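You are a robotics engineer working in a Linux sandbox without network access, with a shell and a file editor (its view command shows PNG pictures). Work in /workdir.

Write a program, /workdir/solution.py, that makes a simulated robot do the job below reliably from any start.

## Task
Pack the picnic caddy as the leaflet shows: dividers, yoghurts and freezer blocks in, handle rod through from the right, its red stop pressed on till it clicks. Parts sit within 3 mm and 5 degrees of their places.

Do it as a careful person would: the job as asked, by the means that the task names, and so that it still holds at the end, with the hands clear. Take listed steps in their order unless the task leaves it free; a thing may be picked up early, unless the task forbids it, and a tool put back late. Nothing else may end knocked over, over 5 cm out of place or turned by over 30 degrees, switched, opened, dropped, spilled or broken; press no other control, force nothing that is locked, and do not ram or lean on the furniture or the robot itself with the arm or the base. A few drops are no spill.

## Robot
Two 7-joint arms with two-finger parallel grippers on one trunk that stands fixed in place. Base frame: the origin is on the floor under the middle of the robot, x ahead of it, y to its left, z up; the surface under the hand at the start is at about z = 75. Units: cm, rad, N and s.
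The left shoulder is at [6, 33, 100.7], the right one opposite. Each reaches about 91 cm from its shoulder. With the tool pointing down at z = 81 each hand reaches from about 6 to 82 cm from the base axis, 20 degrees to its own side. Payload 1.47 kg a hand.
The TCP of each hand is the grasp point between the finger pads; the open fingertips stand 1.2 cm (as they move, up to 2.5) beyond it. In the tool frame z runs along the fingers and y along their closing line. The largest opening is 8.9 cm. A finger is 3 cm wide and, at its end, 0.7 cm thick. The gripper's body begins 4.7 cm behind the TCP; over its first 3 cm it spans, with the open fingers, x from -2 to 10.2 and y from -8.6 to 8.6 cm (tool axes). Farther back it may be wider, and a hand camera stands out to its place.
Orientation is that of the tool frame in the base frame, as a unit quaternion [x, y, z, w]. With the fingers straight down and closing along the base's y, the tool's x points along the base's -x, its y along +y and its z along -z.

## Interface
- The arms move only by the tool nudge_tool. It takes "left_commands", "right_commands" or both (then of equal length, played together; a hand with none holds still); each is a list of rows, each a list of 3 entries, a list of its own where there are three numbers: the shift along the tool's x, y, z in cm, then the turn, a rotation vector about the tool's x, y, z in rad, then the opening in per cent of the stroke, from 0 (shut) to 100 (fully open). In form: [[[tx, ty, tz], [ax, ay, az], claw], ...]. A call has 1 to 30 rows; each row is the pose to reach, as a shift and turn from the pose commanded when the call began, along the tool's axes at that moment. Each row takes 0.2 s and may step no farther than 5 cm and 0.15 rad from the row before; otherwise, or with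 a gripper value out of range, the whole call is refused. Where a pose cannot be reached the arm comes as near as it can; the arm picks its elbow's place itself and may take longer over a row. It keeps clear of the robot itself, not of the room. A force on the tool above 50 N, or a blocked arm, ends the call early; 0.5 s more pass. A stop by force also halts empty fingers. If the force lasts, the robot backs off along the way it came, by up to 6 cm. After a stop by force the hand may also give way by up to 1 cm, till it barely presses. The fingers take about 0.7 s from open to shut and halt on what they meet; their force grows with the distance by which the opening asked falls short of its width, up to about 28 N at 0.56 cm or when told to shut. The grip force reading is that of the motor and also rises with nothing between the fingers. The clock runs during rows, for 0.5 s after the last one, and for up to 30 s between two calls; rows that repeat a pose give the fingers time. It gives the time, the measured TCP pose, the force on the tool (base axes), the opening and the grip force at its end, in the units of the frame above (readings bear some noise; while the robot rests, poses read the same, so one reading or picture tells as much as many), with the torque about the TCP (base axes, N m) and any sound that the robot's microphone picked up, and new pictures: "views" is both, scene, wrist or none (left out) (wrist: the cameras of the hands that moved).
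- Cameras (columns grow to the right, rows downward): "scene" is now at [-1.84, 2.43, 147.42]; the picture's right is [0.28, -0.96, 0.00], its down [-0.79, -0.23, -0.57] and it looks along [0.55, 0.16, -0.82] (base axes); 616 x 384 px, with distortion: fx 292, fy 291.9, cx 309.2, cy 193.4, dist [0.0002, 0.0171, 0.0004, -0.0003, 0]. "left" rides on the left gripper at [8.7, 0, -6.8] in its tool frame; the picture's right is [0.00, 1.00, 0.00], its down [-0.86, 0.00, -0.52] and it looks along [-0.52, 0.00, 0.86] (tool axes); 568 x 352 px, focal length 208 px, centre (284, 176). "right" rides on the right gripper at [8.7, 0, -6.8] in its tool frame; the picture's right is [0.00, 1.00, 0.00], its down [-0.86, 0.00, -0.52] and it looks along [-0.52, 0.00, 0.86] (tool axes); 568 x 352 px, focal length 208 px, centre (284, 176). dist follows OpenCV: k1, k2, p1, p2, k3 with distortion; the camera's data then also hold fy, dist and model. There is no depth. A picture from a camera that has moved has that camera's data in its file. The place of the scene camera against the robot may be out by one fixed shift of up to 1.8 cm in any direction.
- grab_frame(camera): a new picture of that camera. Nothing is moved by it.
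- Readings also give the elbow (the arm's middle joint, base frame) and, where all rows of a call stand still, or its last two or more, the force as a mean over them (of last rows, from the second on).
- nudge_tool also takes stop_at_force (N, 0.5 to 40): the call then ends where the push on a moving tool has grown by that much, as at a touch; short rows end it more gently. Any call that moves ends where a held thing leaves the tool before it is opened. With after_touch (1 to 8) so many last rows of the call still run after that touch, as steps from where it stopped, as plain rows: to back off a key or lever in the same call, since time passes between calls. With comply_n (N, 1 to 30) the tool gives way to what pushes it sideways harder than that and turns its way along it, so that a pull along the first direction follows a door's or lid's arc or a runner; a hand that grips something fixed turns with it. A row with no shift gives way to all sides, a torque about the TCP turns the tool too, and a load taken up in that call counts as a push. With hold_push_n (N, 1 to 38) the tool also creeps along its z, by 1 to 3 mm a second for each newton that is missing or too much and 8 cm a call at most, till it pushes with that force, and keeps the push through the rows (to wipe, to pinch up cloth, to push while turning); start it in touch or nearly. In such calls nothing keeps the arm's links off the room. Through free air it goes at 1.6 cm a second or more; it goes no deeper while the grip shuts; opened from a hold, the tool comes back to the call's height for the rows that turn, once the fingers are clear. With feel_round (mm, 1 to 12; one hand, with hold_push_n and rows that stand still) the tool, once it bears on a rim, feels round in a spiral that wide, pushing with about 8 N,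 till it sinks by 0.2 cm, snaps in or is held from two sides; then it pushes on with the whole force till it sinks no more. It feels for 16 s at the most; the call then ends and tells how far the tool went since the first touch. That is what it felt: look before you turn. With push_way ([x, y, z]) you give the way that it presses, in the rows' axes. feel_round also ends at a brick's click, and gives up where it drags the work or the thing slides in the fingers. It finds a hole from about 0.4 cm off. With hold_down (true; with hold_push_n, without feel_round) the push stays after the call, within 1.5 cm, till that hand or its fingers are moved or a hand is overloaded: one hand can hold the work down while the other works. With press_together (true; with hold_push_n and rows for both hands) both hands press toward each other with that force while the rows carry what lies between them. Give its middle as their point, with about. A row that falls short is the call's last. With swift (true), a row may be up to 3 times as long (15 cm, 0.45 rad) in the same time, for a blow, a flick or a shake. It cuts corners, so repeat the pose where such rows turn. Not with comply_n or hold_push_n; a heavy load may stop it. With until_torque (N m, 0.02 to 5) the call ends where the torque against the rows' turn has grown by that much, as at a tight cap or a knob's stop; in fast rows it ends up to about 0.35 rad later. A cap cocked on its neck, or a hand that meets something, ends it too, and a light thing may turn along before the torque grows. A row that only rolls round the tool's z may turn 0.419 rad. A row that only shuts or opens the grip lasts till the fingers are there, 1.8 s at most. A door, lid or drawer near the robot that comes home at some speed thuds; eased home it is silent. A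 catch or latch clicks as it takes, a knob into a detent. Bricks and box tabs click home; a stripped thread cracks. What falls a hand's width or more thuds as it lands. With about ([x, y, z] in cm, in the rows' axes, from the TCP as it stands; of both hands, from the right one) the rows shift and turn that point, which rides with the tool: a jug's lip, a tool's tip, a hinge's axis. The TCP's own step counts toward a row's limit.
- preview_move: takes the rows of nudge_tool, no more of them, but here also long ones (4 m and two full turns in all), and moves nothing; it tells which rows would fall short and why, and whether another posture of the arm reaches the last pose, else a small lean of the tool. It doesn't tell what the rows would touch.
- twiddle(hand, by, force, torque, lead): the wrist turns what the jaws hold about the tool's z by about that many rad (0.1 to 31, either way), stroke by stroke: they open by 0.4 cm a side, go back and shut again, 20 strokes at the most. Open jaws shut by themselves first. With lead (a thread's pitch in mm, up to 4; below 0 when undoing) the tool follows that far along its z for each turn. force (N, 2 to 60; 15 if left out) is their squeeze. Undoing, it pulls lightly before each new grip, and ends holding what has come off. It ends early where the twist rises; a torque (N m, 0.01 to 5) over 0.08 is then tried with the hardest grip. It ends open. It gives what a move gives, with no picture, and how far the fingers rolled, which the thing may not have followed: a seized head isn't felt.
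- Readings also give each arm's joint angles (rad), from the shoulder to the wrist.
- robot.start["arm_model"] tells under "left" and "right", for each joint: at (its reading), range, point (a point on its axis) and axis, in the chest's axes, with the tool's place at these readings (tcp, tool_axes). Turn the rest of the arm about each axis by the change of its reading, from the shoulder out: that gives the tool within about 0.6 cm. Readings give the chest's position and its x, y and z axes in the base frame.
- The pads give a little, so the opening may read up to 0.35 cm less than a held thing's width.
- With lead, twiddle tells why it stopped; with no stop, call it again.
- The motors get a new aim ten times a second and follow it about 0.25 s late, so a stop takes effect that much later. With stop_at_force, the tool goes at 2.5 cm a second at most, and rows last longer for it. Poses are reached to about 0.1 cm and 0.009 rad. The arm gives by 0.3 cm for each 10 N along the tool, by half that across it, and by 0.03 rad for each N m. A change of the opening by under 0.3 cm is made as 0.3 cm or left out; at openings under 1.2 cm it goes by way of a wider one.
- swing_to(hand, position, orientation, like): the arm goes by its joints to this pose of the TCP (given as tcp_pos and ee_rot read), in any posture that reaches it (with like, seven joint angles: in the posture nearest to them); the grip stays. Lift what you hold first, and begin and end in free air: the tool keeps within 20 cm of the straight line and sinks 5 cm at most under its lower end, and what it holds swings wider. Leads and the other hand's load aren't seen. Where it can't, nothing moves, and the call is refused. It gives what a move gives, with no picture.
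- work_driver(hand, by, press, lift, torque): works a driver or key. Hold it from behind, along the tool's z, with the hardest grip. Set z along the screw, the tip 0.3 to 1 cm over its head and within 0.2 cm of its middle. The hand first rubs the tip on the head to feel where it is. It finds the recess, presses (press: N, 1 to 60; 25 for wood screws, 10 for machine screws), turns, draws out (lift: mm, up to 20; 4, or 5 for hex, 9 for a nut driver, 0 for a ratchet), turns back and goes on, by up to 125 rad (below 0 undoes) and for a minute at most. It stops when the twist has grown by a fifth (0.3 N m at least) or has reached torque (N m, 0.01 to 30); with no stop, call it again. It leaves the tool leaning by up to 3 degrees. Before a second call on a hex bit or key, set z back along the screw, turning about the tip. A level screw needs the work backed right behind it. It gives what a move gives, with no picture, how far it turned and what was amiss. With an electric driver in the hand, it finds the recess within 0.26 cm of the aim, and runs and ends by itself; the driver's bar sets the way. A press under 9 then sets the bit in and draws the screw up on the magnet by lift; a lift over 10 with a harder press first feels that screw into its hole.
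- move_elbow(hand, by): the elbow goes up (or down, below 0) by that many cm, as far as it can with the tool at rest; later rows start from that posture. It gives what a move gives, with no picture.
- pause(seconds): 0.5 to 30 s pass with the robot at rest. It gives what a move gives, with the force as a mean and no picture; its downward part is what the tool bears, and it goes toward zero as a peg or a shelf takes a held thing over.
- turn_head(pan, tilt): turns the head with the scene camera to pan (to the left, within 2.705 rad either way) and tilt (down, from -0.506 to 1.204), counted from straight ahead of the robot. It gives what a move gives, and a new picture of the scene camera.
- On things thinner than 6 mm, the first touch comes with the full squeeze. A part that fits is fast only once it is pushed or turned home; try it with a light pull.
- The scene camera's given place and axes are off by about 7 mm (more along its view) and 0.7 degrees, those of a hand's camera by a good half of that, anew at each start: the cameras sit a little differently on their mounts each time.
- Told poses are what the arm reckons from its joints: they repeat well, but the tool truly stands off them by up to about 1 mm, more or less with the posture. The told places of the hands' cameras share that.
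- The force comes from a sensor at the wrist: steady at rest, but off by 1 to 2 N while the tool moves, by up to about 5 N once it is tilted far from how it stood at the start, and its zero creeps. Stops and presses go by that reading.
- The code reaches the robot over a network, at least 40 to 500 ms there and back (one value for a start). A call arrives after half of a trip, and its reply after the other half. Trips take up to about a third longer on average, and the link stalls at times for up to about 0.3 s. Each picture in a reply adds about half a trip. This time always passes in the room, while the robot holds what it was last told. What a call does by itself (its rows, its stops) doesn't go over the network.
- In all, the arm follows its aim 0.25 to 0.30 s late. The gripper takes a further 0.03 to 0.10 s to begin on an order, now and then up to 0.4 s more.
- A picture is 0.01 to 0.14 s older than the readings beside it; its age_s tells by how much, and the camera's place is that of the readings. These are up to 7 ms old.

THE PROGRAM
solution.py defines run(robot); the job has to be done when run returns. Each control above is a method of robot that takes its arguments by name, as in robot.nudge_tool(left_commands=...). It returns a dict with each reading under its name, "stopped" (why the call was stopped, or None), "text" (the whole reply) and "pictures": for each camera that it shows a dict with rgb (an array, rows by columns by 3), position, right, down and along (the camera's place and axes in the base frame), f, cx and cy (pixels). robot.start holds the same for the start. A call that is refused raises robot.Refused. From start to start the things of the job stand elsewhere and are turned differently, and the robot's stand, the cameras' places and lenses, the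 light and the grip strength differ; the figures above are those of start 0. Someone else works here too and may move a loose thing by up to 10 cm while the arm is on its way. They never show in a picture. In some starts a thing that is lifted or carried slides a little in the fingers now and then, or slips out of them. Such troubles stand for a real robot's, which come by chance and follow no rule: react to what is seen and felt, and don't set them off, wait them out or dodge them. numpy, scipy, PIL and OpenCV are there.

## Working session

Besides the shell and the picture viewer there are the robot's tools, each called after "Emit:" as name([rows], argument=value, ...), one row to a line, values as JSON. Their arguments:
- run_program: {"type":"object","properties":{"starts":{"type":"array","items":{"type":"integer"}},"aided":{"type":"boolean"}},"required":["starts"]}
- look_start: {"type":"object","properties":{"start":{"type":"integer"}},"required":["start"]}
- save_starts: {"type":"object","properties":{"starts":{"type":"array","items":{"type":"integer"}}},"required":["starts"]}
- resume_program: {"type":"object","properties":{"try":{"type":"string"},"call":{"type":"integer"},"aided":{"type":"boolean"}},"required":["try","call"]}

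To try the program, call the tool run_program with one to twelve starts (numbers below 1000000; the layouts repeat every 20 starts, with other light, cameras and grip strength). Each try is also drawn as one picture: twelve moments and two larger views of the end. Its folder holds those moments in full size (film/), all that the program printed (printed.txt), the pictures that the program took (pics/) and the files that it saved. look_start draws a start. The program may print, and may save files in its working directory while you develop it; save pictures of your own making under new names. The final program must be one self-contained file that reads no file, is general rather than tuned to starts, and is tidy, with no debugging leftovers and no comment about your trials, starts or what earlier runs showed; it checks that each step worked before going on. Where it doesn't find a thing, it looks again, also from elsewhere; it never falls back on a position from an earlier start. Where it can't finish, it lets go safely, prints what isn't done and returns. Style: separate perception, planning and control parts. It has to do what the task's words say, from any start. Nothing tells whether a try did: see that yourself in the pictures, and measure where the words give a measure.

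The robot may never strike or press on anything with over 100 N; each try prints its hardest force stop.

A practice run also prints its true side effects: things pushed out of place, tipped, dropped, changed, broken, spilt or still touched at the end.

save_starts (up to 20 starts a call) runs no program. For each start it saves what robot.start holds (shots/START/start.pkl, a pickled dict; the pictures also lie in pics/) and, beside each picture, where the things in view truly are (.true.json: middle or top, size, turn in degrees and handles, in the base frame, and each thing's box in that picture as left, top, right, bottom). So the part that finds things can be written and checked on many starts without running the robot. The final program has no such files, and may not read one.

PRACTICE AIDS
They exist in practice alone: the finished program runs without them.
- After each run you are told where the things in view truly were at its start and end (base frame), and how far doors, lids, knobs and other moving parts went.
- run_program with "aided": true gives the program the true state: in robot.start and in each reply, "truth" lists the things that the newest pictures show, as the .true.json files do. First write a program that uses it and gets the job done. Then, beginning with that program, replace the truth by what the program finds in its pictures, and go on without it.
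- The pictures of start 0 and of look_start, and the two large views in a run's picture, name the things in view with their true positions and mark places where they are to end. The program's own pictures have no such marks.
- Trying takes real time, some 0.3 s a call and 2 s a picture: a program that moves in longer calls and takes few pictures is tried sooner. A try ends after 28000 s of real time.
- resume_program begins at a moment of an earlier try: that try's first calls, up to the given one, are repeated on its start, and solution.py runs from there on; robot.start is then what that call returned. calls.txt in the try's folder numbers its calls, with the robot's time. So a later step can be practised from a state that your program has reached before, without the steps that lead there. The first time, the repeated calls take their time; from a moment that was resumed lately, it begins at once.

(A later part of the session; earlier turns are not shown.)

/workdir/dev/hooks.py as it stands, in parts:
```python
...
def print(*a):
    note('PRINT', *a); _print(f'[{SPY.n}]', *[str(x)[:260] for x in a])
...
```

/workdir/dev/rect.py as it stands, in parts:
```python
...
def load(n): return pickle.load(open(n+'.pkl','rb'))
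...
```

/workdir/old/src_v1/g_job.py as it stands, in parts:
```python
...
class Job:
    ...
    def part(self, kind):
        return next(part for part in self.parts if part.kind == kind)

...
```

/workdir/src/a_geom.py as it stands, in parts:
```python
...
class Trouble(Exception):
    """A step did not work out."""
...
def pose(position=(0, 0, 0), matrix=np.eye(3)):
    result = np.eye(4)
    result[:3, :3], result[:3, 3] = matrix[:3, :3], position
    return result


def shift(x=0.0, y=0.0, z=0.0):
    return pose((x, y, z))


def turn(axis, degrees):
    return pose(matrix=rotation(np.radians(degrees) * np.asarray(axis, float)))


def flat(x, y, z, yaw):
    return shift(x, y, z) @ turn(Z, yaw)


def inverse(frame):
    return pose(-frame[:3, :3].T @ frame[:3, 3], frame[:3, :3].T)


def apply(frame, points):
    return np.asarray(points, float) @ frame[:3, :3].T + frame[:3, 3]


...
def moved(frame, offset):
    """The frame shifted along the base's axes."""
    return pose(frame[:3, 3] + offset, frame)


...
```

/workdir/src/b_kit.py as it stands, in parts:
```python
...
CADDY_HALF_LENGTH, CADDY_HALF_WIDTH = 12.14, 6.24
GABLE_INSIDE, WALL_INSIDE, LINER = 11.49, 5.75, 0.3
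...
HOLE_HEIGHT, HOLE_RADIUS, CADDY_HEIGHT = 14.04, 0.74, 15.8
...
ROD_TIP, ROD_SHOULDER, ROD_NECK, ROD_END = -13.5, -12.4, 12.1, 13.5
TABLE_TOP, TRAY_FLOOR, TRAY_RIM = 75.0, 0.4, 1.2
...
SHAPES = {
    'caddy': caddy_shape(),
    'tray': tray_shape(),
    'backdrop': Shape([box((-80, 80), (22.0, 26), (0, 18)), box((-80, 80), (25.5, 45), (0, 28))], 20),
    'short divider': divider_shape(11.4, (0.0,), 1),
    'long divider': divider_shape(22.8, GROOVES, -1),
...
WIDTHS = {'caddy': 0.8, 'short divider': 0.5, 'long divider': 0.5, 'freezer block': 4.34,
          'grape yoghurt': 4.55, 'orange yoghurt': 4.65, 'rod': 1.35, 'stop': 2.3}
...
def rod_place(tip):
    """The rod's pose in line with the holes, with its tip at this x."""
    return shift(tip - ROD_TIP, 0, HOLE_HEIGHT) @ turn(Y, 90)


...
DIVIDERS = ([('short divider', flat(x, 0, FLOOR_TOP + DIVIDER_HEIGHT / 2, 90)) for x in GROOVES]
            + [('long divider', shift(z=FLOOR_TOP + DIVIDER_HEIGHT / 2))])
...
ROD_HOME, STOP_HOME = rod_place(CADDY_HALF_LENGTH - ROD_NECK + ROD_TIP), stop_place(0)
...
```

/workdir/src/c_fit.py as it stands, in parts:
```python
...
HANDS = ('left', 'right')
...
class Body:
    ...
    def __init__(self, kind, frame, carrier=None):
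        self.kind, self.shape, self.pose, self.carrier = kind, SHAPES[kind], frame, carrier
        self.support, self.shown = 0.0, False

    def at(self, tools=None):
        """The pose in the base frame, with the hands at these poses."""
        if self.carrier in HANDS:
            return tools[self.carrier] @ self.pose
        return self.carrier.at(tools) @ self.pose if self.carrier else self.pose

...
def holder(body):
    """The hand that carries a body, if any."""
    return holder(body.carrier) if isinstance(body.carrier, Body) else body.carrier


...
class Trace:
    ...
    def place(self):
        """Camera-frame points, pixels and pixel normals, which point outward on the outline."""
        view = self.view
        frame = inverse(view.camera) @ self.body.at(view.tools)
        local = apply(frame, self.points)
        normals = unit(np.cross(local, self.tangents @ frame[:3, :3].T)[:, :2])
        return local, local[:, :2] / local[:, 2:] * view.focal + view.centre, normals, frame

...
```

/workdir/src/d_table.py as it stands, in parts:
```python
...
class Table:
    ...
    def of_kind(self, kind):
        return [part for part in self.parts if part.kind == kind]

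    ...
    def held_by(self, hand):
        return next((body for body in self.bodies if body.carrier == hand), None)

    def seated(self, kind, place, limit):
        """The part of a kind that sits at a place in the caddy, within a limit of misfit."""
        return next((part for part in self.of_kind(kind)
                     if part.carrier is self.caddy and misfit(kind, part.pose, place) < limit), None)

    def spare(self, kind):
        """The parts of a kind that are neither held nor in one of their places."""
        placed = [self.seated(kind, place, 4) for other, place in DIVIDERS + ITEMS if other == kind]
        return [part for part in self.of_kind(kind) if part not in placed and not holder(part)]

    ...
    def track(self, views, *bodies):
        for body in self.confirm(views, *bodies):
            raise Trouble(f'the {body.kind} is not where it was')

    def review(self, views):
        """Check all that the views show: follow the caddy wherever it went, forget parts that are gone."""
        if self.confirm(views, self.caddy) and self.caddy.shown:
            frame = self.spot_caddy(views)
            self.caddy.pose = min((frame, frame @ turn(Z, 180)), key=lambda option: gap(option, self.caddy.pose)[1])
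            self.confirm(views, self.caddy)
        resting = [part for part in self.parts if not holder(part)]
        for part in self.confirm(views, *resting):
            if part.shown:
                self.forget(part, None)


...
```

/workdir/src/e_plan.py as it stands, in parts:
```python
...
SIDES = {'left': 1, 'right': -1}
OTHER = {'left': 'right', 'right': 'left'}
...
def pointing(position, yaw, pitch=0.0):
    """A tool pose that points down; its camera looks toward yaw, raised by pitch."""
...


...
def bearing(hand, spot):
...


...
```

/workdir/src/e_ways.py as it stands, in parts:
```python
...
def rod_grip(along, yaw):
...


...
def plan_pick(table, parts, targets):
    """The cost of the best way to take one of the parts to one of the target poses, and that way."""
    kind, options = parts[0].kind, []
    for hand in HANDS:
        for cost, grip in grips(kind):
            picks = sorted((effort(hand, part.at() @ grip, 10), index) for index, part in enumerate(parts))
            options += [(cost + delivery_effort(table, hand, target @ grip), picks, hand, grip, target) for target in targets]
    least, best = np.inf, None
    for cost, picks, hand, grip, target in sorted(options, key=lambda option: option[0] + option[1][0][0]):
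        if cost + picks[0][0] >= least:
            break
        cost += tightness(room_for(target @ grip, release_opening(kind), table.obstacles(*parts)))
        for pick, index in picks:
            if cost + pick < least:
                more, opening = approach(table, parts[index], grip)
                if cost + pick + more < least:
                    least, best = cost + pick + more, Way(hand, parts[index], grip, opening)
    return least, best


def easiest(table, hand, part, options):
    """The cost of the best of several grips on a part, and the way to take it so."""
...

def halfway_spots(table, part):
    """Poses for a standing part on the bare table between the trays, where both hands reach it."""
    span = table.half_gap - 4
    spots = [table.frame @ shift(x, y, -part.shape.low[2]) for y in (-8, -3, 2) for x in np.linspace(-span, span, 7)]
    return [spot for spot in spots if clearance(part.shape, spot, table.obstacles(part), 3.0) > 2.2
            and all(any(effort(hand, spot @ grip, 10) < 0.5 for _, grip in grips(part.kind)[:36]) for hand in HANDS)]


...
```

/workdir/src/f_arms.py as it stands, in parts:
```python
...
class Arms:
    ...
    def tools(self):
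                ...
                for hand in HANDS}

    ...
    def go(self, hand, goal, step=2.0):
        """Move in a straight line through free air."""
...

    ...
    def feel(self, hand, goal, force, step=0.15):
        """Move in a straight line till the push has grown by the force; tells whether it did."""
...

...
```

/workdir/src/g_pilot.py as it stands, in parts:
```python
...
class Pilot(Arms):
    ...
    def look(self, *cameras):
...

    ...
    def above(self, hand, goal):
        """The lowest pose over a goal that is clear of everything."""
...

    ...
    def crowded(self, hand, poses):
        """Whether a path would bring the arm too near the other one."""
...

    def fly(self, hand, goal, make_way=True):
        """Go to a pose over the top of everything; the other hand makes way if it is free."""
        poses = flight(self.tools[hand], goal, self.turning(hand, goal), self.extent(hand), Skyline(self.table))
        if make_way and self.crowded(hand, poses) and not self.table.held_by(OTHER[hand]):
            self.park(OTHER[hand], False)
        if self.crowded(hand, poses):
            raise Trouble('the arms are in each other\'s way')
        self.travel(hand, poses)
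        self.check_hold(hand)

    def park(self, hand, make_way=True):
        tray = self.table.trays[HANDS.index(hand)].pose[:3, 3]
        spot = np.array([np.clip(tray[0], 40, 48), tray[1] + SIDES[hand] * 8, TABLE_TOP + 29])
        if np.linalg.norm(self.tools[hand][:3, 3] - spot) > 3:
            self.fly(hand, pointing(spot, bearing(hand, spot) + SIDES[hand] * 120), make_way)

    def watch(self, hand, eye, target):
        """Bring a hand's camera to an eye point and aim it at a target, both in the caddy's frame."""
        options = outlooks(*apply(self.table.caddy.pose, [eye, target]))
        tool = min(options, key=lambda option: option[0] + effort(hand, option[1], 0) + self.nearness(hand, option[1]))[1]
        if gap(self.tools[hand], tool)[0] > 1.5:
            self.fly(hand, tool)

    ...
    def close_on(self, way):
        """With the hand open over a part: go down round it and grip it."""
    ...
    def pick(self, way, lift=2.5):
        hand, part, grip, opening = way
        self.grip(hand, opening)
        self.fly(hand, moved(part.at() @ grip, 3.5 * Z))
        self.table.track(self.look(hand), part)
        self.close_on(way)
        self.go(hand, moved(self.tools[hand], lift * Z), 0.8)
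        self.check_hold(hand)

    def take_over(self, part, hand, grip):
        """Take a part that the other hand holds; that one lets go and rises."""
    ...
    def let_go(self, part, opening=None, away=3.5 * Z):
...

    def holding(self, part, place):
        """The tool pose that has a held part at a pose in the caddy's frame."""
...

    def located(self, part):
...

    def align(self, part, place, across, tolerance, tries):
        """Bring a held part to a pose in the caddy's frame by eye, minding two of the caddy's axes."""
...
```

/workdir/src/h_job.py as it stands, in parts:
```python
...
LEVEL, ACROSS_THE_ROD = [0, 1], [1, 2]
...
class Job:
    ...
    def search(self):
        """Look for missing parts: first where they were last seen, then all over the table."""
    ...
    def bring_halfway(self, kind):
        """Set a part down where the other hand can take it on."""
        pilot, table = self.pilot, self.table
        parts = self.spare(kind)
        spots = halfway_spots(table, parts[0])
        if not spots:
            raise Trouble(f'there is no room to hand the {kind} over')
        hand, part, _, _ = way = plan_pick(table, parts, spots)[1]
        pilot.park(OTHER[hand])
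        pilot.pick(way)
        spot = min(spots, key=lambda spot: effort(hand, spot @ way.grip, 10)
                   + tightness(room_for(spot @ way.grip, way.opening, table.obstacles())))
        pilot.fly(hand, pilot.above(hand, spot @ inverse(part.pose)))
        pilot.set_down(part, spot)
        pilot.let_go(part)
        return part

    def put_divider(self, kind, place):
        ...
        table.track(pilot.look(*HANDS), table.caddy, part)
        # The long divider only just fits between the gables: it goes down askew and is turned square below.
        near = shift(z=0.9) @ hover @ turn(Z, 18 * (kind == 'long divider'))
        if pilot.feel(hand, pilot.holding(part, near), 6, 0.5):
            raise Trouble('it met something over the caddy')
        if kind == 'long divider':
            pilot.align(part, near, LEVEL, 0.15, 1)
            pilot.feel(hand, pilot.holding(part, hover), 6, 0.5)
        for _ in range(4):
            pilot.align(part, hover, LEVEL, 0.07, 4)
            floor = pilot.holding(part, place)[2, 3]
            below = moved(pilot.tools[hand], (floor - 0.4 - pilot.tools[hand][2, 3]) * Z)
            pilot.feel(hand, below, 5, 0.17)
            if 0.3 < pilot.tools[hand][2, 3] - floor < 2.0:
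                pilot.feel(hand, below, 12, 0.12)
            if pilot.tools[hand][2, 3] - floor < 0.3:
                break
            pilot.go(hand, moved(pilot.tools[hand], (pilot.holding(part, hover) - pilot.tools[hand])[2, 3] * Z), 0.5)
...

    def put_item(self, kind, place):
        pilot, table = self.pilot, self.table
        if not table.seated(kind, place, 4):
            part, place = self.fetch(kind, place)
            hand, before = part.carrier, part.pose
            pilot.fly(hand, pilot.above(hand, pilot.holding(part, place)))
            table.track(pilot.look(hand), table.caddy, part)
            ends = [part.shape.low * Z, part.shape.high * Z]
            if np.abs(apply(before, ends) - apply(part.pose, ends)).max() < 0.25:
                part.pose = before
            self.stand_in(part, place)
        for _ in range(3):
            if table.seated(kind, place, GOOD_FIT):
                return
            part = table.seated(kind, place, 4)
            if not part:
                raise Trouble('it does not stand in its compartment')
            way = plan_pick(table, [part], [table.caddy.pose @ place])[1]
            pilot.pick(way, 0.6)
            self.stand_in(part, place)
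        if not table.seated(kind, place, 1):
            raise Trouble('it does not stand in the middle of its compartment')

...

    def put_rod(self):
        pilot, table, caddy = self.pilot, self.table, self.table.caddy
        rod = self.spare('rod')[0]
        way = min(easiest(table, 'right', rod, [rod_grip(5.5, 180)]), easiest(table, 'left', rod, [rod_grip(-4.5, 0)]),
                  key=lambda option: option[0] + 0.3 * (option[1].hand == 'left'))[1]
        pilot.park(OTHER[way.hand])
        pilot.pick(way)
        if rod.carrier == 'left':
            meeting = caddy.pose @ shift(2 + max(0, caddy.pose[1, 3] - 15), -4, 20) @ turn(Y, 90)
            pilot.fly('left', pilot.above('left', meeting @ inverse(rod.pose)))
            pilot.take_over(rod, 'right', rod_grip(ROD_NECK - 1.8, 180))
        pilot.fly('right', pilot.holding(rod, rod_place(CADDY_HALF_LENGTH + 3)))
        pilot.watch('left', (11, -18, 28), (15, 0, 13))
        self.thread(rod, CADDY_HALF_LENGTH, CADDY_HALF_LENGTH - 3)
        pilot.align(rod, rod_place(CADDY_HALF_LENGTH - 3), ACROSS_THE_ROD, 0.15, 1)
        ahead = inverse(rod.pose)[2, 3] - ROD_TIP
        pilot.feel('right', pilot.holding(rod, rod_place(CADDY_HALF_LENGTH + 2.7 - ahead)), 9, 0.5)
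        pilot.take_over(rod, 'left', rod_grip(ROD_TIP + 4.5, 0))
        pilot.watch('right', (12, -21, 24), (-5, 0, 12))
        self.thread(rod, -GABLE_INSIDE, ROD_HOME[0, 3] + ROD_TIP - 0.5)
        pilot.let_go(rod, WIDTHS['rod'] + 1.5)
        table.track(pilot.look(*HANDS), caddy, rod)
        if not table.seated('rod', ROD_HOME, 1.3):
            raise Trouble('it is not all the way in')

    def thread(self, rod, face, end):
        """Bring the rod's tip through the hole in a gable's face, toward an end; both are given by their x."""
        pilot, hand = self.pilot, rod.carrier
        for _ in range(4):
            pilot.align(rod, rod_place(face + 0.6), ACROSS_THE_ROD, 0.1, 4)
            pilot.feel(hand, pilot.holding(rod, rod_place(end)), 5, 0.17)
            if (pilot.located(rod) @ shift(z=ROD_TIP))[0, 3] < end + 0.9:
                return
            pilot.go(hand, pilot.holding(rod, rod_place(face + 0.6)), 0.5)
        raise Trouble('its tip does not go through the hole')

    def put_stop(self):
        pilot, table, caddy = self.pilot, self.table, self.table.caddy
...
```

```bash
cd /workdir && python - <<'E'
def sub(f, a, b, n=1):
    s=open(f).read(); assert s.count(a)>=1, (f,a); open(f,'w').write(s.replace(a,b) if n==0 else s.replace(a,b,n))
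def between(f, a, b, new):
    s=open(f).read(); i=s.index(a); j=s.index(b,i) if b else len(s); open(f,'w').write(s[:i]+new+s[j:])
P='src/g_pilot.py'; J='src/h_job.py'
sub(P,'''        if make_way and self.crowded(hand, poses) and not self.table.held_by(OTHER[hand]):
            self.park(OTHER[hand], False)
''','''        for aside in (8, 15, 22):
            if make_way and self.crowded(hand, poses) and not self.table.held_by(OTHER[hand]):
                self.park(OTHER[hand], aside, False)
''')
between(P,'    def park(','    def watch(','''    def park(self, hand, aside=8, make_way=True):
        """Bring a hand up and at least so far to its own side of its tray's middle."""
        tray = self.table.trays[HANDS.index(hand)].pose[:3, 3]
        spot = np.array([np.clip(tray[0], 40, 48), tray[1] + SIDES[hand] * aside, TABLE_TOP + 29])
        if ((spot - self.tools[hand][:3, 3]) * [0, SIDES[hand], 1]).max() > 3:
            self.fly(hand, pointing(spot, bearing(hand, spot) + SIDES[hand] * 120), make_way)

''')
sub(P,'''        self.table.track(self.look(hand), part)
        self.close_on(way)
''','''        self.table.track(self.look(hand), part)
        part.origin = part.at()
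        self.close_on(way)
''')
sub('src/c_fit.py',"self.support, self.shown = 0.0, False","self.support, self.shown, self.origin = 0.0, False, frame")
sub('src/e_ways.py','''def halfway_spots(''','''def probing(kind):
    """Slight changes of a divider's aim, the least first: along it, and across it at either end."""
    offsets = sorted(product((0, -0.07, 0.07), repeat=3), key=lambda o: 1.2 * abs(o[0]) + max(map(abs, o[1:])) + abs(o[1] - o[2]) / 2)
    return [flat(along, (a + b) / 2, 0, np.degrees((b - a) / (2 * SHAPES[kind].high[0]))) for along, a, b in offsets]


def halfway_spots(''')
between(J,'        for _ in range(4):\n            pilot.align(part, hover','        pilot.let_go(part)\n        part.pose = place','''        if not any(self.slide_in(part, hover @ change, place) for change in probing(kind)[:15]):
            raise Trouble('it does not go into its grooves')
''')
sub(J,'''    def put_item(self''','''    def slide_in(self, part, aim, place):
        """Lower a divider from a pose over its grooves; if it meets something, raise it again and tell so."""
        pilot, hand = self.pilot, part.carrier
        pilot.align(part, aim, LEVEL, 0.05, 3)
        top, floor = pilot.tools[hand], pilot.holding(part, place)[2, 3]
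        bottom = moved(top, (floor - 0.4 - top[2, 3]) * Z)
        if not pilot.feel(hand, moved(top, -0.95 * Z), 3, 0.08):
            pilot.feel(hand, bottom, 5, 0.17)
        if 0.3 < pilot.tools[hand][2, 3] - floor < 2.0:
            pilot.feel(hand, bottom, 12, 0.12)
        if pilot.tools[hand][2, 3] - floor < 0.3:
            return True
        pilot.go(hand, top, 0.5)
        return False

    def put_item(self''')
sub(J,'''            if np.abs(apply(before, ends) - apply(part.pose, ends)).max() < 0.25:
                part.pose = before
''','''            if np.abs(apply(before, ends) - apply(part.pose, ends)).max() < 0.3:
                part.pose = before
            else:
                pilot.watch(OTHER[hand], place[:3, 3] + (19 * SIDES[hand], -19, 22), place[:3, 3] + 11 * Z)
                table.track(pilot.look(*HANDS), part)
                pilot.go(hand, pilot.above(hand, pilot.holding(part, place)))
''')
sub(J,'''        for hand in HANDS:
            pilot.go(hand, pilot.above(hand, pilot.tools[hand]))
        table.review(pilot.look('scene', *HANDS))
        self.search()
''','''        for hand in HANDS:
            if not self.threaded(table.held_by(hand)):
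                pilot.go(hand, pilot.above(hand, pilot.tools[hand]))
        table.review(pilot.look('scene', *HANDS))
        self.search()

    def threaded(self, part):
        """Whether a part is the rod, and sticks in the right gable."""
        if not part or part.kind != 'rod':
            return False
        hole = apply(inverse(self.pilot.located(part)), (GABLE_INSIDE + 0.3, 0, HOLE_HEIGHT))
        return np.hypot(*hole[:2]) < 0.8 and ROD_TIP - 0.3 < hole[2] < ROD_END
''')
between(J,'    def put_rod(','    def thread(','''    def put_rod(self):
        """The right hand starts the rod; the left takes it on between the gables and brings it home."""
        pilot, table, caddy = self.pilot, self.table, self.table.caddy
        if table.seated('rod', ROD_HOME, 1.3):
            return
        rod = next(filter(holder, table.of_kind('rod')), None) or self.spare('rod')[0]
        if not self.threaded(rod):
            self.fetch_rod(rod)
            pilot.fly('right', pilot.holding(rod, rod_place(CADDY_HALF_LENGTH + 3)))
            pilot.watch('left', (11, -18, 28), (15, 0, 13))
            self.thread(rod, CADDY_HALF_LENGTH, CADDY_HALF_LENGTH - 3)
        if rod.carrier == 'right':
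            pilot.align(rod, rod_place(CADDY_HALF_LENGTH - 3), ACROSS_THE_ROD, 0.15, 1)
            ahead = inverse(rod.pose)[2, 3] - ROD_TIP
            pilot.feel('right', pilot.holding(rod, rod_place(CADDY_HALF_LENGTH + 2.7 - ahead)), 9, 0.5)
            pilot.take_over(rod, 'left', rod_grip(ROD_TIP + 4.5, 0))
        pilot.watch('right', (12, -21, 24), (-5, 0, 12))
        self.thread(rod, -GABLE_INSIDE, ROD_HOME[0, 3] + ROD_TIP - 0.5)
        pilot.let_go(rod, WIDTHS['rod'] + 1.5)
        table.track(pilot.look(*HANDS), caddy, rod)
        if not table.seated('rod', ROD_HOME, 1.3):
            raise Trouble('it is not all the way in')

    def fetch_rod(self, rod):
        """Get the rod into the right hand, by way of the left one if need be."""
        pilot, table, caddy = self.pilot, self.table, self.table.caddy
        if not holder(rod):
            way = min(easiest(table, 'right', rod, [rod_grip(5.5, 180)]), easiest(table, 'left', rod, [rod_grip(-4.5, 0)]),
                      key=lambda option: option[0] + 0.3 * (option[1].hand == 'left'))[1]
            pilot.park(OTHER[way.hand])
            pilot.pick(way)
        if rod.carrier == 'left':
            meeting = caddy.pose @ shift(2 + max(0, caddy.pose[1, 3] - 15), -4, 20) @ turn(Y, 90)
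            pilot.fly('left', pilot.above('left', meeting @ inverse(rod.pose)))
            pilot.take_over(rod, 'right', rod_grip(ROD_NECK - 1.8, 180))

''')
sub('src/d_table.py','''        resting = [part for part in self.parts if not holder(part)]
''','''        fixed = [self.seated(kind, place, 1) for kind, place in DIVIDERS]
        resting = [part for part in self.parts if not holder(part) and part not in fixed]
''')
E
python - <<'E'
import pickle
st=pickle.load(open('/workdir/shots/0/start.pkl','rb'))
m=st['arm_model']['right']
print({k:(v if k!='joints' else [j['range'] for j in v]) for k,v in m.items()} if isinstance(m,dict) else m)
print([k for k in st if k not in ('pictures',)])
E
python dev/build.py hooks.py; cat runs/012_start5/printed.txt | tail -5 | cut -c1-200
```

```text
{'at': [0.47456, 0.03683, 0.13352, 1.59523, -0.00524, 1.50988, -2.53247], 'range': [[-3.05433, 3.05433], [-2.02458, 2.05949], [-3.05433, 3.05433], [-0.05236, 3.15905], [-3.05433, 3.05433], [-1.65806, 3.10669], [-3.05433, 3.05433]], 'point': [[6.0, -33.0, 0.0], [6.0, -33.0, 0.0], [6.96, -32.51, 29.28], [11.27, -29.51, 29.09], [39.73, -9.73, 34.73], [39.73, -9.73, 34.73], [45.97, -5.39, 25.03]], 'axis': [[0.0, 0.0, 1.0], [-0.457, 0.8895, 0.0], [0.0328, 0.0169, 0.9993], [-0.5713, 0.8207, 0.0049], [0.819, 0.5705, -0.061], [-0.5716, 0.8206, -0.0004], [0.0001, -0.0004, -1.0]], 'slides': [False, False, False, False, False, False, False], 'tcp': [45.97, -5.4, 10.05], 'tool_axes': [[-1.0, 0.0008, -0.0001], [0.0008, 1.0, -0.0004], [0.0001, -0.0004, -1.0]]}
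['stopped', 'text', 'clock', 'left_tcp_pos', 'left_ee_rot', 'left_wrist_force', 'left_torque', 'left_opening', 'left_grip_force', 'left_joint angles', 'left_elbow', 'right_tcp_pos', 'right_ee_rot', 'right_wrist_force', 'right_torque', 'right_opening', 'right_grip_force', 'right_joint angles', 'right_elbow', 'chest position', 'chest axes', 'head pan, tilt', 'arm_model']
1980 lines
    return tools[self.carrier] @ self.pose
           ~~~~~^^^^^^^^^^^^^^
TypeError: 'NoneType' object is not subscriptable

calls 332 clock 718
```

Emit:
run_program(starts=[0,2,14,5,1,3], aided=true)

```text
start 0: the program ran to its end; ended at 339 s after 240 calls; force stops 0; side effects: none; picture: runs/017_start0/film.png
truly, at the start (base frame, cm): wooden picnic caddy middle [45.5, 18.0, 82.8], turned 130.0 degrees; short divider middle [42.7, 58.4, 77.8], turned -90.0 degrees; short divider middle [42.7, 43.6, 77.8], turned -90.0 degrees; short divider middle [37.7, 58.4, 77.8], turned -90.0 degrees; long divider middle [47.5, 51.0, 77.8], turned -90.0 degrees; handle rod middle [32.3, 51.0, 77.0], turned -74.0 degrees; sealed grape yoghurt middle [43.0, -1.2, 80.3], turned -89.0 degrees; sealed grape yoghurt middle [43.2, -8.8, 80.3], turned -89.0 degrees; sealed grape yoghurt middle [43.4, -16.4, 80.3], turned -89.0 degrees; blue freezer block middle [43.5, -24.0, 80.2], turned -89.0 degrees; sealed orange yoghurt middle [33.8, -1.4, 80.3], turned -89.0 degrees; sealed orange yoghurt middle [34.0, -9.0, 80.3], turned -89.0 degrees; sealed orange yoghurt middle [34.2, -16.6, 80.3], turned -89.0 degrees; blue freezer block middle [34.3, -24.2, 80.2], turned -89.0 degrees; red end stop middle [37.3, 43.6, 76.3], turned -90.0 degrees; blue ice cream ball middle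 [61.3, -7.0, 77.9], turned -10.0 degrees
truly, at the end (base frame, cm): wooden picnic caddy middle [45.5, 18.0, 82.8], turned -91.0 degrees; short divider middle [45.5, 18.0, 78.1], turned -1.0 degrees; short divider middle [45.6, 23.7, 78.1], turned -1.0 degrees; short divider middle [45.4, 12.2, 78.1], turned 179.0 degrees; long divider middle [45.5, 17.9, 78.1], turned -91.0 degrees; handle rod middle [32.3, 51.0, 77.0], turned -146.0 degrees; sealed grape yoghurt middle [43.0, -1.2, 80.3], turned -89.0 degrees; sealed grape yoghurt middle [43.2, -8.8, 80.3], turned -89.0 degrees; sealed grape yoghurt middle [43.4, -16.4, 80.3], turned -89.0 degrees; blue freezer block middle [43.5, -24.0, 80.2], turned -89.0 degrees; sealed orange yoghurt middle [33.8, -1.4, 80.3], turned -89.0 degrees; sealed orange yoghurt middle [34.0, -9.0, 80.3], turned -89.0 degrees; sealed orange yoghurt middle [34.2, -16.6, 80.3], turned -89.0 degrees; blue freezer block middle [34.3, -24.2, 80.2], turned -89.0 degrees; red end stop middle [37.3, 43.6, 76.3], turned -90.0 degrees; left caddy tray middle [39.5, 51.0, 75.9], turned -90.0 degrees
[209] put in the freezer block: the arms are in each other's way
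[215] put in the freezer block: the arms are in each other's way
[221] put in the freezer block: the arms are in each other's way
[227] put in the freezer block: the arms are in each other's way
[233] put in the freezer block: the arms are in each other's way
[239] put in the freezer block: the arms are in each other's way
[240] Not done: put in the freezer block; put in the freezer block; put in the grape yoghurt; put in the grape yoghurt; put in the grape yoghurt; put in the orange yoghurt; put in the orange yoghurt; put in the orange yoghurt; check the packing; thread the rod; pres
calls 240 clock 339

start 2: the program ran to its end; ended at 895 s after 402 calls; force stops 0; side effects: picnic caddy is still touched; pc rod does not stay where it was left; picture: runs/017_start2/film.png
truly, at the start (base frame, cm): wooden picnic caddy middle [60.6, 9.9, 82.8], turned -88.0 degrees; short divider middle [56.7, 48.9, 77.8], turned -93.0 degrees; short divider middle [56.0, 34.1, 77.8], turned -93.0 degrees; short divider middle [51.7, 49.1, 77.8], turned -93.0 degrees; long divider middle [61.1, 41.2, 77.8], turned -93.0 degrees; handle rod middle [45.9, 42.0, 77.0], turned -77.0 degrees; sealed grape yoghurt middle [57.7, -11.0, 80.3], turned -87.0 degrees; sealed grape yoghurt middle [58.1, -18.5, 80.3], turned -87.0 degrees; sealed grape yoghurt middle [58.4, -26.1, 80.3], turned -87.0 degrees; blue freezer block middle [58.8, -33.7, 80.2], turned -87.0 degrees; sealed orange yoghurt middle [48.5, -11.4, 80.3], turned -87.0 degrees; sealed orange yoghurt middle [48.9, -19.0, 80.3], turned -87.0 degrees; sealed orange yoghurt middle [49.2, -26.6, 80.3], turned -87.0 degrees; blue freezer block middle [49.6, -34.2, 80.2], turned -87.0 degrees; red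 end stop middle [50.6, 34.3, 76.3], turned -93.0 degrees; right caddy tray middle [53.6, -22.6, 75.6], turned -87.0 degrees
truly, at the end (base frame, cm): wooden picnic caddy middle [29.4, -23.8, 76.6], turned -10.0 degrees; short divider middle [32.3, -23.8, 72.8], turned 84.0 degrees; short divider middle [27.9, -23.0, 69.3], turned 84.0 degrees; short divider middle [36.7, -24.7, 76.4], turned 84.0 degrees; long divider middle [32.3, -23.8, 72.8], turned 170.0 degrees; handle rod middle [43.6, -25.1, 93.3], turned -178.0 degrees; sealed grape yoghurt middle [24.2, -20.1, 69.5], turned -11.0 degrees; sealed grape yoghurt middle [33.0, -21.5, 76.5], turned -11.0 degrees; sealed grape yoghurt middle [37.4, -22.3, 80.1], turned -11.0 degrees; blue freezer block middle [32.4, -27.1, 76.0], turned -10.0 degrees; sealed orange yoghurt middle [23.6, -25.7, 69.0], turned -10.0 degrees; sealed orange yoghurt middle [27.9, -26.5, 72.5], turned -12.0 degrees; sealed orange yoghurt middle [36.8, -27.8, 79.6], turned -12.0 degrees; blue freezer block middle [28.6, -20.8, 72.9], turned -10.0 degrees; red end stop middle [50.6, 34.3, 76.3], turned -93.0 degrees; right caddy tray middle [53.7, -22.6, 75.6], turned -87.0 degrees
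[348] thread the rod: the arms are in each other's way
[358] thread the rod: the arms are in each other's way
[368] thread the rod: the arms are in each other's way
[378] thread the rod: the arms are in each other's way
[388] thread the rod: the arms are in each other's way
[398] thread the rod: the arms are in each other's way
Traceback (most recent call last):
  File "solution.py", line 1978, in run
    try: _run(SPY)
         ~~~~^^^^^
  File "solution.py", line 1886, in run
    undone = Job(robot).do()
  File "solution.py", line 1583, in do
    self.finish()
    ~~~~~~~~~~~^^
  File "solution.py", line 1882, in finish
    self.pilot.park(hand)
    ~~~~~~~~~~~~~~~^^^^^^
  File "solution.py", line 1462, in park
    self.fly(hand, pointing(spot, bearing(hand, spot) + SIDES[hand] * 120), make_way)
    ~~~~~~~~^^^^^^^^^^^^^^^^^^^^^^^^^^^^^^^^^^^^^^^^^^^^^^^^^^^^^^^^^^^^^^^^^^^^^^^^^
  File "solution.py", line 1454, in fly
    self.travel(hand, poses)
    ~~~~~~~~~~~^^^^^^^^^^^^^
  File "solution.py", line 1407, in travel
    self.arrive(hand, goal if count == len(poses) else poses[count - 1], self.follow(hand, poses[:count]))
    ~~~~~~~~~~~^^^^^^^^^^^^^^^^^^^^^^^^^^^^^^^^^^^^^^^^^^^^^^^^^^^^^^^^^^^^^^^^^^^^^^^^^^^^^^^^^^^^^^^^^^^
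  File "solution.py", line 1366, in arrive
    raise Trouble(f'the {hand} hand fell short by {distance:.1f} cm ({stopped or "out of reach"})')
<run_path>.Trouble: the right hand fell short by 4.2 cm (stopped in row 7 (right hand): the held thing left the tool; the commanded pose is now the measured one)

calls 402 clock 895

start 14: the program ran to its end; ended at 725 s after 374 calls; force stops 0; side effects: pc rod is still touched; picture: runs/017_start14/film.png
truly, at the start (base frame, cm): wooden picnic caddy middle [39.8, 7.1, 82.8], turned -90.0 degrees; short divider middle [35.8, 44.9, 77.8], turned -87.0 degrees; short divider middle [36.4, 30.1, 77.8], turned -87.0 degrees; short divider middle [30.8, 44.7, 77.8], turned -87.0 degrees; long divider middle [40.9, 37.7, 77.8], turned -87.0 degrees; handle rod middle [25.7, 37.1, 77.0], turned -72.0 degrees; sealed grape yoghurt middle [38.2, -12.7, 80.3], turned -92.0 degrees; sealed grape yoghurt middle [38.0, -20.3, 80.3], turned -92.0 degrees; sealed grape yoghurt middle [37.7, -27.9, 80.3], turned -92.0 degrees; blue freezer block middle [37.5, -35.5, 80.2], turned -92.0 degrees; sealed orange yoghurt middle [29.0, -12.4, 80.3], turned -92.0 degrees; sealed orange yoghurt middle [28.8, -20.0, 80.3], turned -92.0 degrees; sealed orange yoghurt middle [28.5, -27.6, 80.3], turned -92.0 degrees; blue freezer block middle [28.3, -35.2, 80.2], turned -92.0 degrees; red end stop middle [31.1, 29.9, 76.3], turned -87.0 degrees; caddy leaflet middle [65.5, 5.5, 88.3], turned -90.0 degrees
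truly, at the end (base frame, cm): wooden picnic caddy middle [34.1, -38.9, 88.1], turned 46.0 degrees; short divider middle [32.5, -40.6, 81.1], turned 136.0 degrees; short divider middle [35.8, -37.1, 84.1], turned -44.0 degrees; short divider middle [39.2, -33.7, 87.2], turned 136.0 degrees; long divider middle [35.9, -37.1, 84.1], turned -134.0 degrees; handle rod middle [37.9, -35.5, 98.2], turned -132.0 degrees; sealed grape yoghurt middle [27.9, -41.7, 81.4], turned 46.0 degrees; sealed grape yoghurt middle [34.3, -34.6, 87.5], turned 45.0 degrees; sealed grape yoghurt middle [37.8, -31.3, 90.6], turned 46.0 degrees; blue freezer block middle [31.1, -38.2, 84.4], turned 46.0 degrees; sealed orange yoghurt middle [35.2, -42.2, 84.5], turned 46.0 degrees; sealed orange yoghurt middle [32.0, -45.6, 81.4], turned 45.0 degrees; sealed orange yoghurt middle [42.0, -35.3, 90.6], turned 42.0 degrees; blue freezer block middle [38.5, -38.7, 87.5], turned 46.0 degrees; red end stop middle [31.0, 29.9, 76.3], turned -87.0 degrees; mug middle [52.0, 44.5, 79.7], turned 110.0 degrees
[323] thread the rod: the arms are in each other's way
[332] thread the rod: the arms are in each other's way
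[341] thread the rod: the arms are in each other's way
[350] thread the rod: the arms are in each other's way
[359] thread the rod: the arms are in each other's way
[368] thread the rod: the arms are in each other's way
[374] Not done: thread the rod; press the stop on
calls 374 clock 725

start 5: the program ran to its end; ended at 830 s after 363 calls; force stops 0; side effects: none; picture: runs/017_start5/film.png
truly, at the start (base frame, cm): wooden picnic caddy middle [49.0, 0.0, 82.8], turned -95.0 degrees; short divider middle [41.8, 38.0, 77.8], turned -90.0 degrees; short divider middle [41.8, 23.2, 77.8], turned -90.0 degrees; short divider middle [36.8, 38.0, 77.8], turned -90.0 degrees; long divider middle [46.6, 30.6, 77.8], turned -90.0 degrees; handle rod middle [31.4, 30.6, 77.0], turned -74.0 degrees; sealed grape yoghurt middle [42.4, -18.9, 80.3], turned -88.0 degrees; sealed grape yoghurt middle [42.7, -26.5, 80.3], turned -88.0 degrees; sealed grape yoghurt middle [43.0, -34.1, 80.3], turned -88.0 degrees; blue freezer block middle [43.3, -41.7, 80.2], turned -88.0 degrees; sealed orange yoghurt middle [33.2, -19.2, 80.3], turned -88.0 degrees; sealed orange yoghurt middle [33.5, -26.8, 80.3], turned -88.0 degrees; sealed orange yoghurt middle [33.8, -34.4, 80.3], turned -88.0 degrees; blue freezer block middle [34.1, -42.0, 80.2], turned -88.0 degrees; red end stop middle [36.4, 23.2, 76.3], turned -90.0 degrees; right caddy tray middle [38.3, -30.5, 75.6], turned -88.0 degrees
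truly, at the end (base frame, cm): wooden picnic caddy middle [29.4, -29.8, 84.0], turned -13.0 degrees; short divider middle [29.1, -29.9, 79.2], turned 77.0 degrees; short divider middle [23.6, -28.6, 79.6], turned 77.0 degrees; short divider middle [34.7, -31.2, 78.9], turned 77.0 degrees; long divider middle [29.2, -29.9, 79.2], turned 167.0 degrees; handle rod middle [44.9, -33.1, 88.4], turned -8.0 degrees; sealed grape yoghurt middle [32.3, -28.0, 81.6], turned -13.0 degrees; sealed grape yoghurt middle [21.7, -25.4, 82.2], turned -13.0 degrees; sealed grape yoghurt middle [37.8, -29.2, 81.2], turned -13.0 degrees; blue freezer block middle [27.0, -26.8, 81.8], turned -14.0 degrees; sealed orange yoghurt middle [20.3, -30.9, 82.3], turned -13.0 degrees; sealed orange yoghurt middle [25.5, -32.2, 82.0], turned -13.0 degrees; sealed orange yoghurt middle [36.5, -34.8, 81.3], turned -13.0 degrees; blue freezer block middle [31.2, -33.6, 81.6], turned -14.0 degrees; red end stop middle [36.4, 23.2, 76.3], turned -90.0 degrees; right caddy tray middle [38.5, -30.6, 75.6], turned -88.0 degrees
[313] thread the rod: the arms are in each other's way
[322] thread the rod: the arms are in each other's way
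[331] thread the rod: the arms are in each other's way
[340] thread the rod: the arms are in each other's way
[349] thread the rod: the arms are in each other's way
[358] thread the rod: the arms are in each other's way
Traceback (most recent call last):
  File "solution.py", line 1978, in run
    try: _run(SPY)
         ~~~~^^^^^
  File "solution.py", line 1886, in run
    undone = Job(robot).do()
  File "solution.py", line 1583, in do
    self.finish()
    ~~~~~~~~~~~^^
  File "solution.py", line 1882, in finish
    self.pilot.park(hand)
    ~~~~~~~~~~~~~~~^^^^^^
  File "solution.py", line 1462, in park
    self.fly(hand, pointing(spot, bearing(hand, spot) + SIDES[hand] * 120), make_way)
    ~~~~~~~~^^^^^^^^^^^^^^^^^^^^^^^^^^^^^^^^^^^^^^^^^^^^^^^^^^^^^^^^^^^^^^^^^^^^^^^^^
  File "solution.py", line 1454, in fly
    self.travel(hand, poses)
    ~~~~~~~~~~~^^^^^^^^^^^^^
  File "solution.py", line 1407, in travel
    self.arrive(hand, goal if count == len(poses) else poses[count - 1], self.follow(hand, poses[:count]))
    ~~~~~~~~~~~^^^^^^^^^^^^^^^^^^^^^^^^^^^^^^^^^^^^^^^^^^^^^^^^^^^^^^^^^^^^^^^^^^^^^^^^^^^^^^^^^^^^^^^^^^^
  File "solution.py", line 1366, in arrive
    raise Trouble(f'the {hand} hand fell short by {distance:.1f} cm ({stopped or "out of reach"})')
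<run_path>.Trouble: the right hand fell short by 2.5 cm (stopped in row 6 (right hand): the held thing left the tool; the commanded pose is now the measured one)

calls 363 clock 830

start 1: the program ran to its end; ended at 300 s after 190 calls; force stops 0; side effects: none; picture: runs/017_start1/film.png
truly, at the start (base frame, cm): wooden picnic caddy middle [46.4, 20.5, 82.8], turned -86.0 degrees; short divider middle [42.6, 57.2, 77.8], turned -90.0 degrees; short divider middle [42.5, 42.4, 77.8], turned -90.0 degrees; short divider middle [37.6, 57.2, 77.8], turned -90.0 degrees; long divider middle [47.3, 49.7, 77.8], turned -90.0 degrees; handle rod middle [32.1, 49.9, 77.0], turned -75.0 degrees; sealed grape yoghurt middle [42.9, 0.2, 80.3], turned -90.0 degrees; sealed grape yoghurt middle [42.9, -7.4, 80.3], turned -90.0 degrees; sealed grape yoghurt middle [42.9, -15.0, 80.3], turned -90.0 degrees; blue freezer block middle [42.8, -22.6, 80.2], turned -90.0 degrees; sealed orange yoghurt middle [33.7, 0.3, 80.3], turned -90.0 degrees; sealed orange yoghurt middle [33.7, -7.3, 80.3], turned -90.0 degrees; sealed orange yoghurt middle [33.7, -14.9, 80.3], turned -90.0 degrees; blue freezer block middle [33.6, -22.5, 80.2], turned -90.0 degrees; red end stop middle [37.1, 42.4, 76.3], turned -90.0 degrees; right caddy tray middle [38.3, -11.1, 75.6], turned -90.0 degrees
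truly, at the end (base frame, cm): wooden picnic caddy middle [46.4, 20.5, 82.8], turned -86.0 degrees; short divider middle [46.0, 26.2, 78.1], turned 4.0 degrees; short divider middle [46.4, 20.5, 78.1], turned -175.0 degrees; short divider middle [46.8, 14.9, 78.1], turned -176.0 degrees; long divider middle [46.4, 20.5, 78.1], turned -86.0 degrees; handle rod middle [32.1, 49.9, 77.0], turned -166.0 degrees; sealed grape yoghurt middle [42.9, 0.2, 80.3], turned -90.0 degrees; sealed grape yoghurt middle [42.9, -7.4, 80.3], turned -90.0 degrees; sealed grape yoghurt middle [42.9, -15.0, 80.3], turned -90.0 degrees; blue freezer block middle [42.8, -22.6, 80.2], turned -90.0 degrees; sealed orange yoghurt middle [33.7, 0.3, 80.3], turned -90.0 degrees; sealed orange yoghurt middle [33.7, -7.3, 80.3], turned -90.0 degrees; sealed orange yoghurt middle [33.7, -14.9, 80.3], turned -90.0 degrees; blue freezer block middle [33.6, -22.5, 80.2], turned -90.0 degrees; red end stop middle [37.0, 42.4, 76.3], turned -90.0 degrees; left caddy tray middle [39.3, 49.8, 75.9], turned -90.0 degrees
[158] put in the freezer block: the arms are in each other's way
[164] put in the freezer block: the arms are in each other's way
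[170] put in the freezer block: the arms are in each other's way
[176] put in the freezer block: the arms are in each other's way
[182] put in the freezer block: the arms are in each other's way
[188] put in the freezer block: the arms are in each other's way
[190] Not done: put in the freezer block; put in the freezer block; put in the grape yoghurt; put in the grape yoghurt; put in the grape yoghurt; put in the orange yoghurt; put in the orange yoghurt; put in the orange yoghurt; check the packing; thread the rod; pres
calls 190 clock 300

start 3: the program ran to its end; ended at 292 s after 175 calls; force stops 0; side effects: none; picture: runs/017_start3/film.png
truly, at the start (base frame, cm): wooden picnic caddy middle [52.6, 18.5, 82.8], turned -101.0 degrees; short divider middle [47.2, 56.3, 77.8], turned -94.0 degrees; short divider middle [46.2, 41.5, 77.8], turned -94.0 degrees; short divider middle [42.2, 56.7, 77.8], turned -94.0 degrees; long divider middle [51.5, 48.6, 77.8], turned -94.0 degrees; handle rod middle [36.3, 49.6, 77.0], turned -78.0 degrees; sealed grape yoghurt middle [48.5, -2.2, 80.3], turned -90.0 degrees; sealed grape yoghurt middle [48.5, -9.8, 80.3], turned -90.0 degrees; sealed grape yoghurt middle [48.5, -17.4, 80.3], turned -90.0 degrees; blue freezer block middle [48.5, -25.0, 80.2], turned -90.0 degrees; sealed orange yoghurt middle [39.3, -2.2, 80.3], turned -90.0 degrees; sealed orange yoghurt middle [39.3, -9.8, 80.3], turned -90.0 degrees; sealed orange yoghurt middle [39.3, -17.4, 80.3], turned -90.0 degrees; blue freezer block middle [39.3, -25.0, 80.2], turned -90.0 degrees; red end stop middle [40.8, 41.9, 76.3], turned -94.0 degrees; right caddy tray middle [43.9, -13.6, 75.6], turned -90.0 degrees
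truly, at the end (base frame, cm): wooden picnic caddy middle [49.1, 18.5, 82.8], turned -90.0 degrees; short divider middle [49.1, 24.2, 78.1], turned 0.0 degrees; short divider middle [49.1, 18.5, 78.1], turned -180.0 degrees; short divider middle [49.1, 12.8, 78.1], turned -180.0 degrees; long divider middle [49.1, 18.5, 78.1], turned -90.0 degrees; handle rod middle [36.2, 49.6, 77.0], turned -134.0 degrees; sealed grape yoghurt middle [48.5, -2.2, 80.3], turned -90.0 degrees; sealed grape yoghurt middle [48.5, -9.8, 80.3], turned -90.0 degrees; sealed grape yoghurt middle [48.5, -17.4, 80.3], turned -90.0 degrees; blue freezer block middle [48.5, -25.0, 80.2], turned -90.0 degrees; sealed orange yoghurt middle [39.3, -2.2, 80.3], turned -90.0 degrees; sealed orange yoghurt middle [39.3, -9.8, 80.3], turned -90.0 degrees; sealed orange yoghurt middle [39.3, -17.4, 80.3], turned -90.0 degrees; blue freezer block middle [39.3, -25.0, 80.2], turned -90.0 degrees; red end stop middle [40.7, 41.9, 76.3], turned -94.0 degrees; left caddy tray middle [43.4, 49.2, 75.9], turned -94.0 degrees
[143] put in the freezer block: the arms are in each other's way
[149] put in the freezer block: the arms are in each other's way
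[155] put in the freezer block: the arms are in each other's way
[161] put in the freezer block: the arms are in each other's way
[167] put in the freezer block: the arms are in each other's way
[173] put in the freezer block: the arms are in each other's way
[175] Not done: put in the freezer block; put in the freezer block; put in the grape yoghurt; put in the grape yoghurt; put in the grape yoghurt; put in the orange yoghurt; put in the orange yoghurt; put in the orange yoghurt; check the packing; thread the rod; pres
calls 175 clock 292
```

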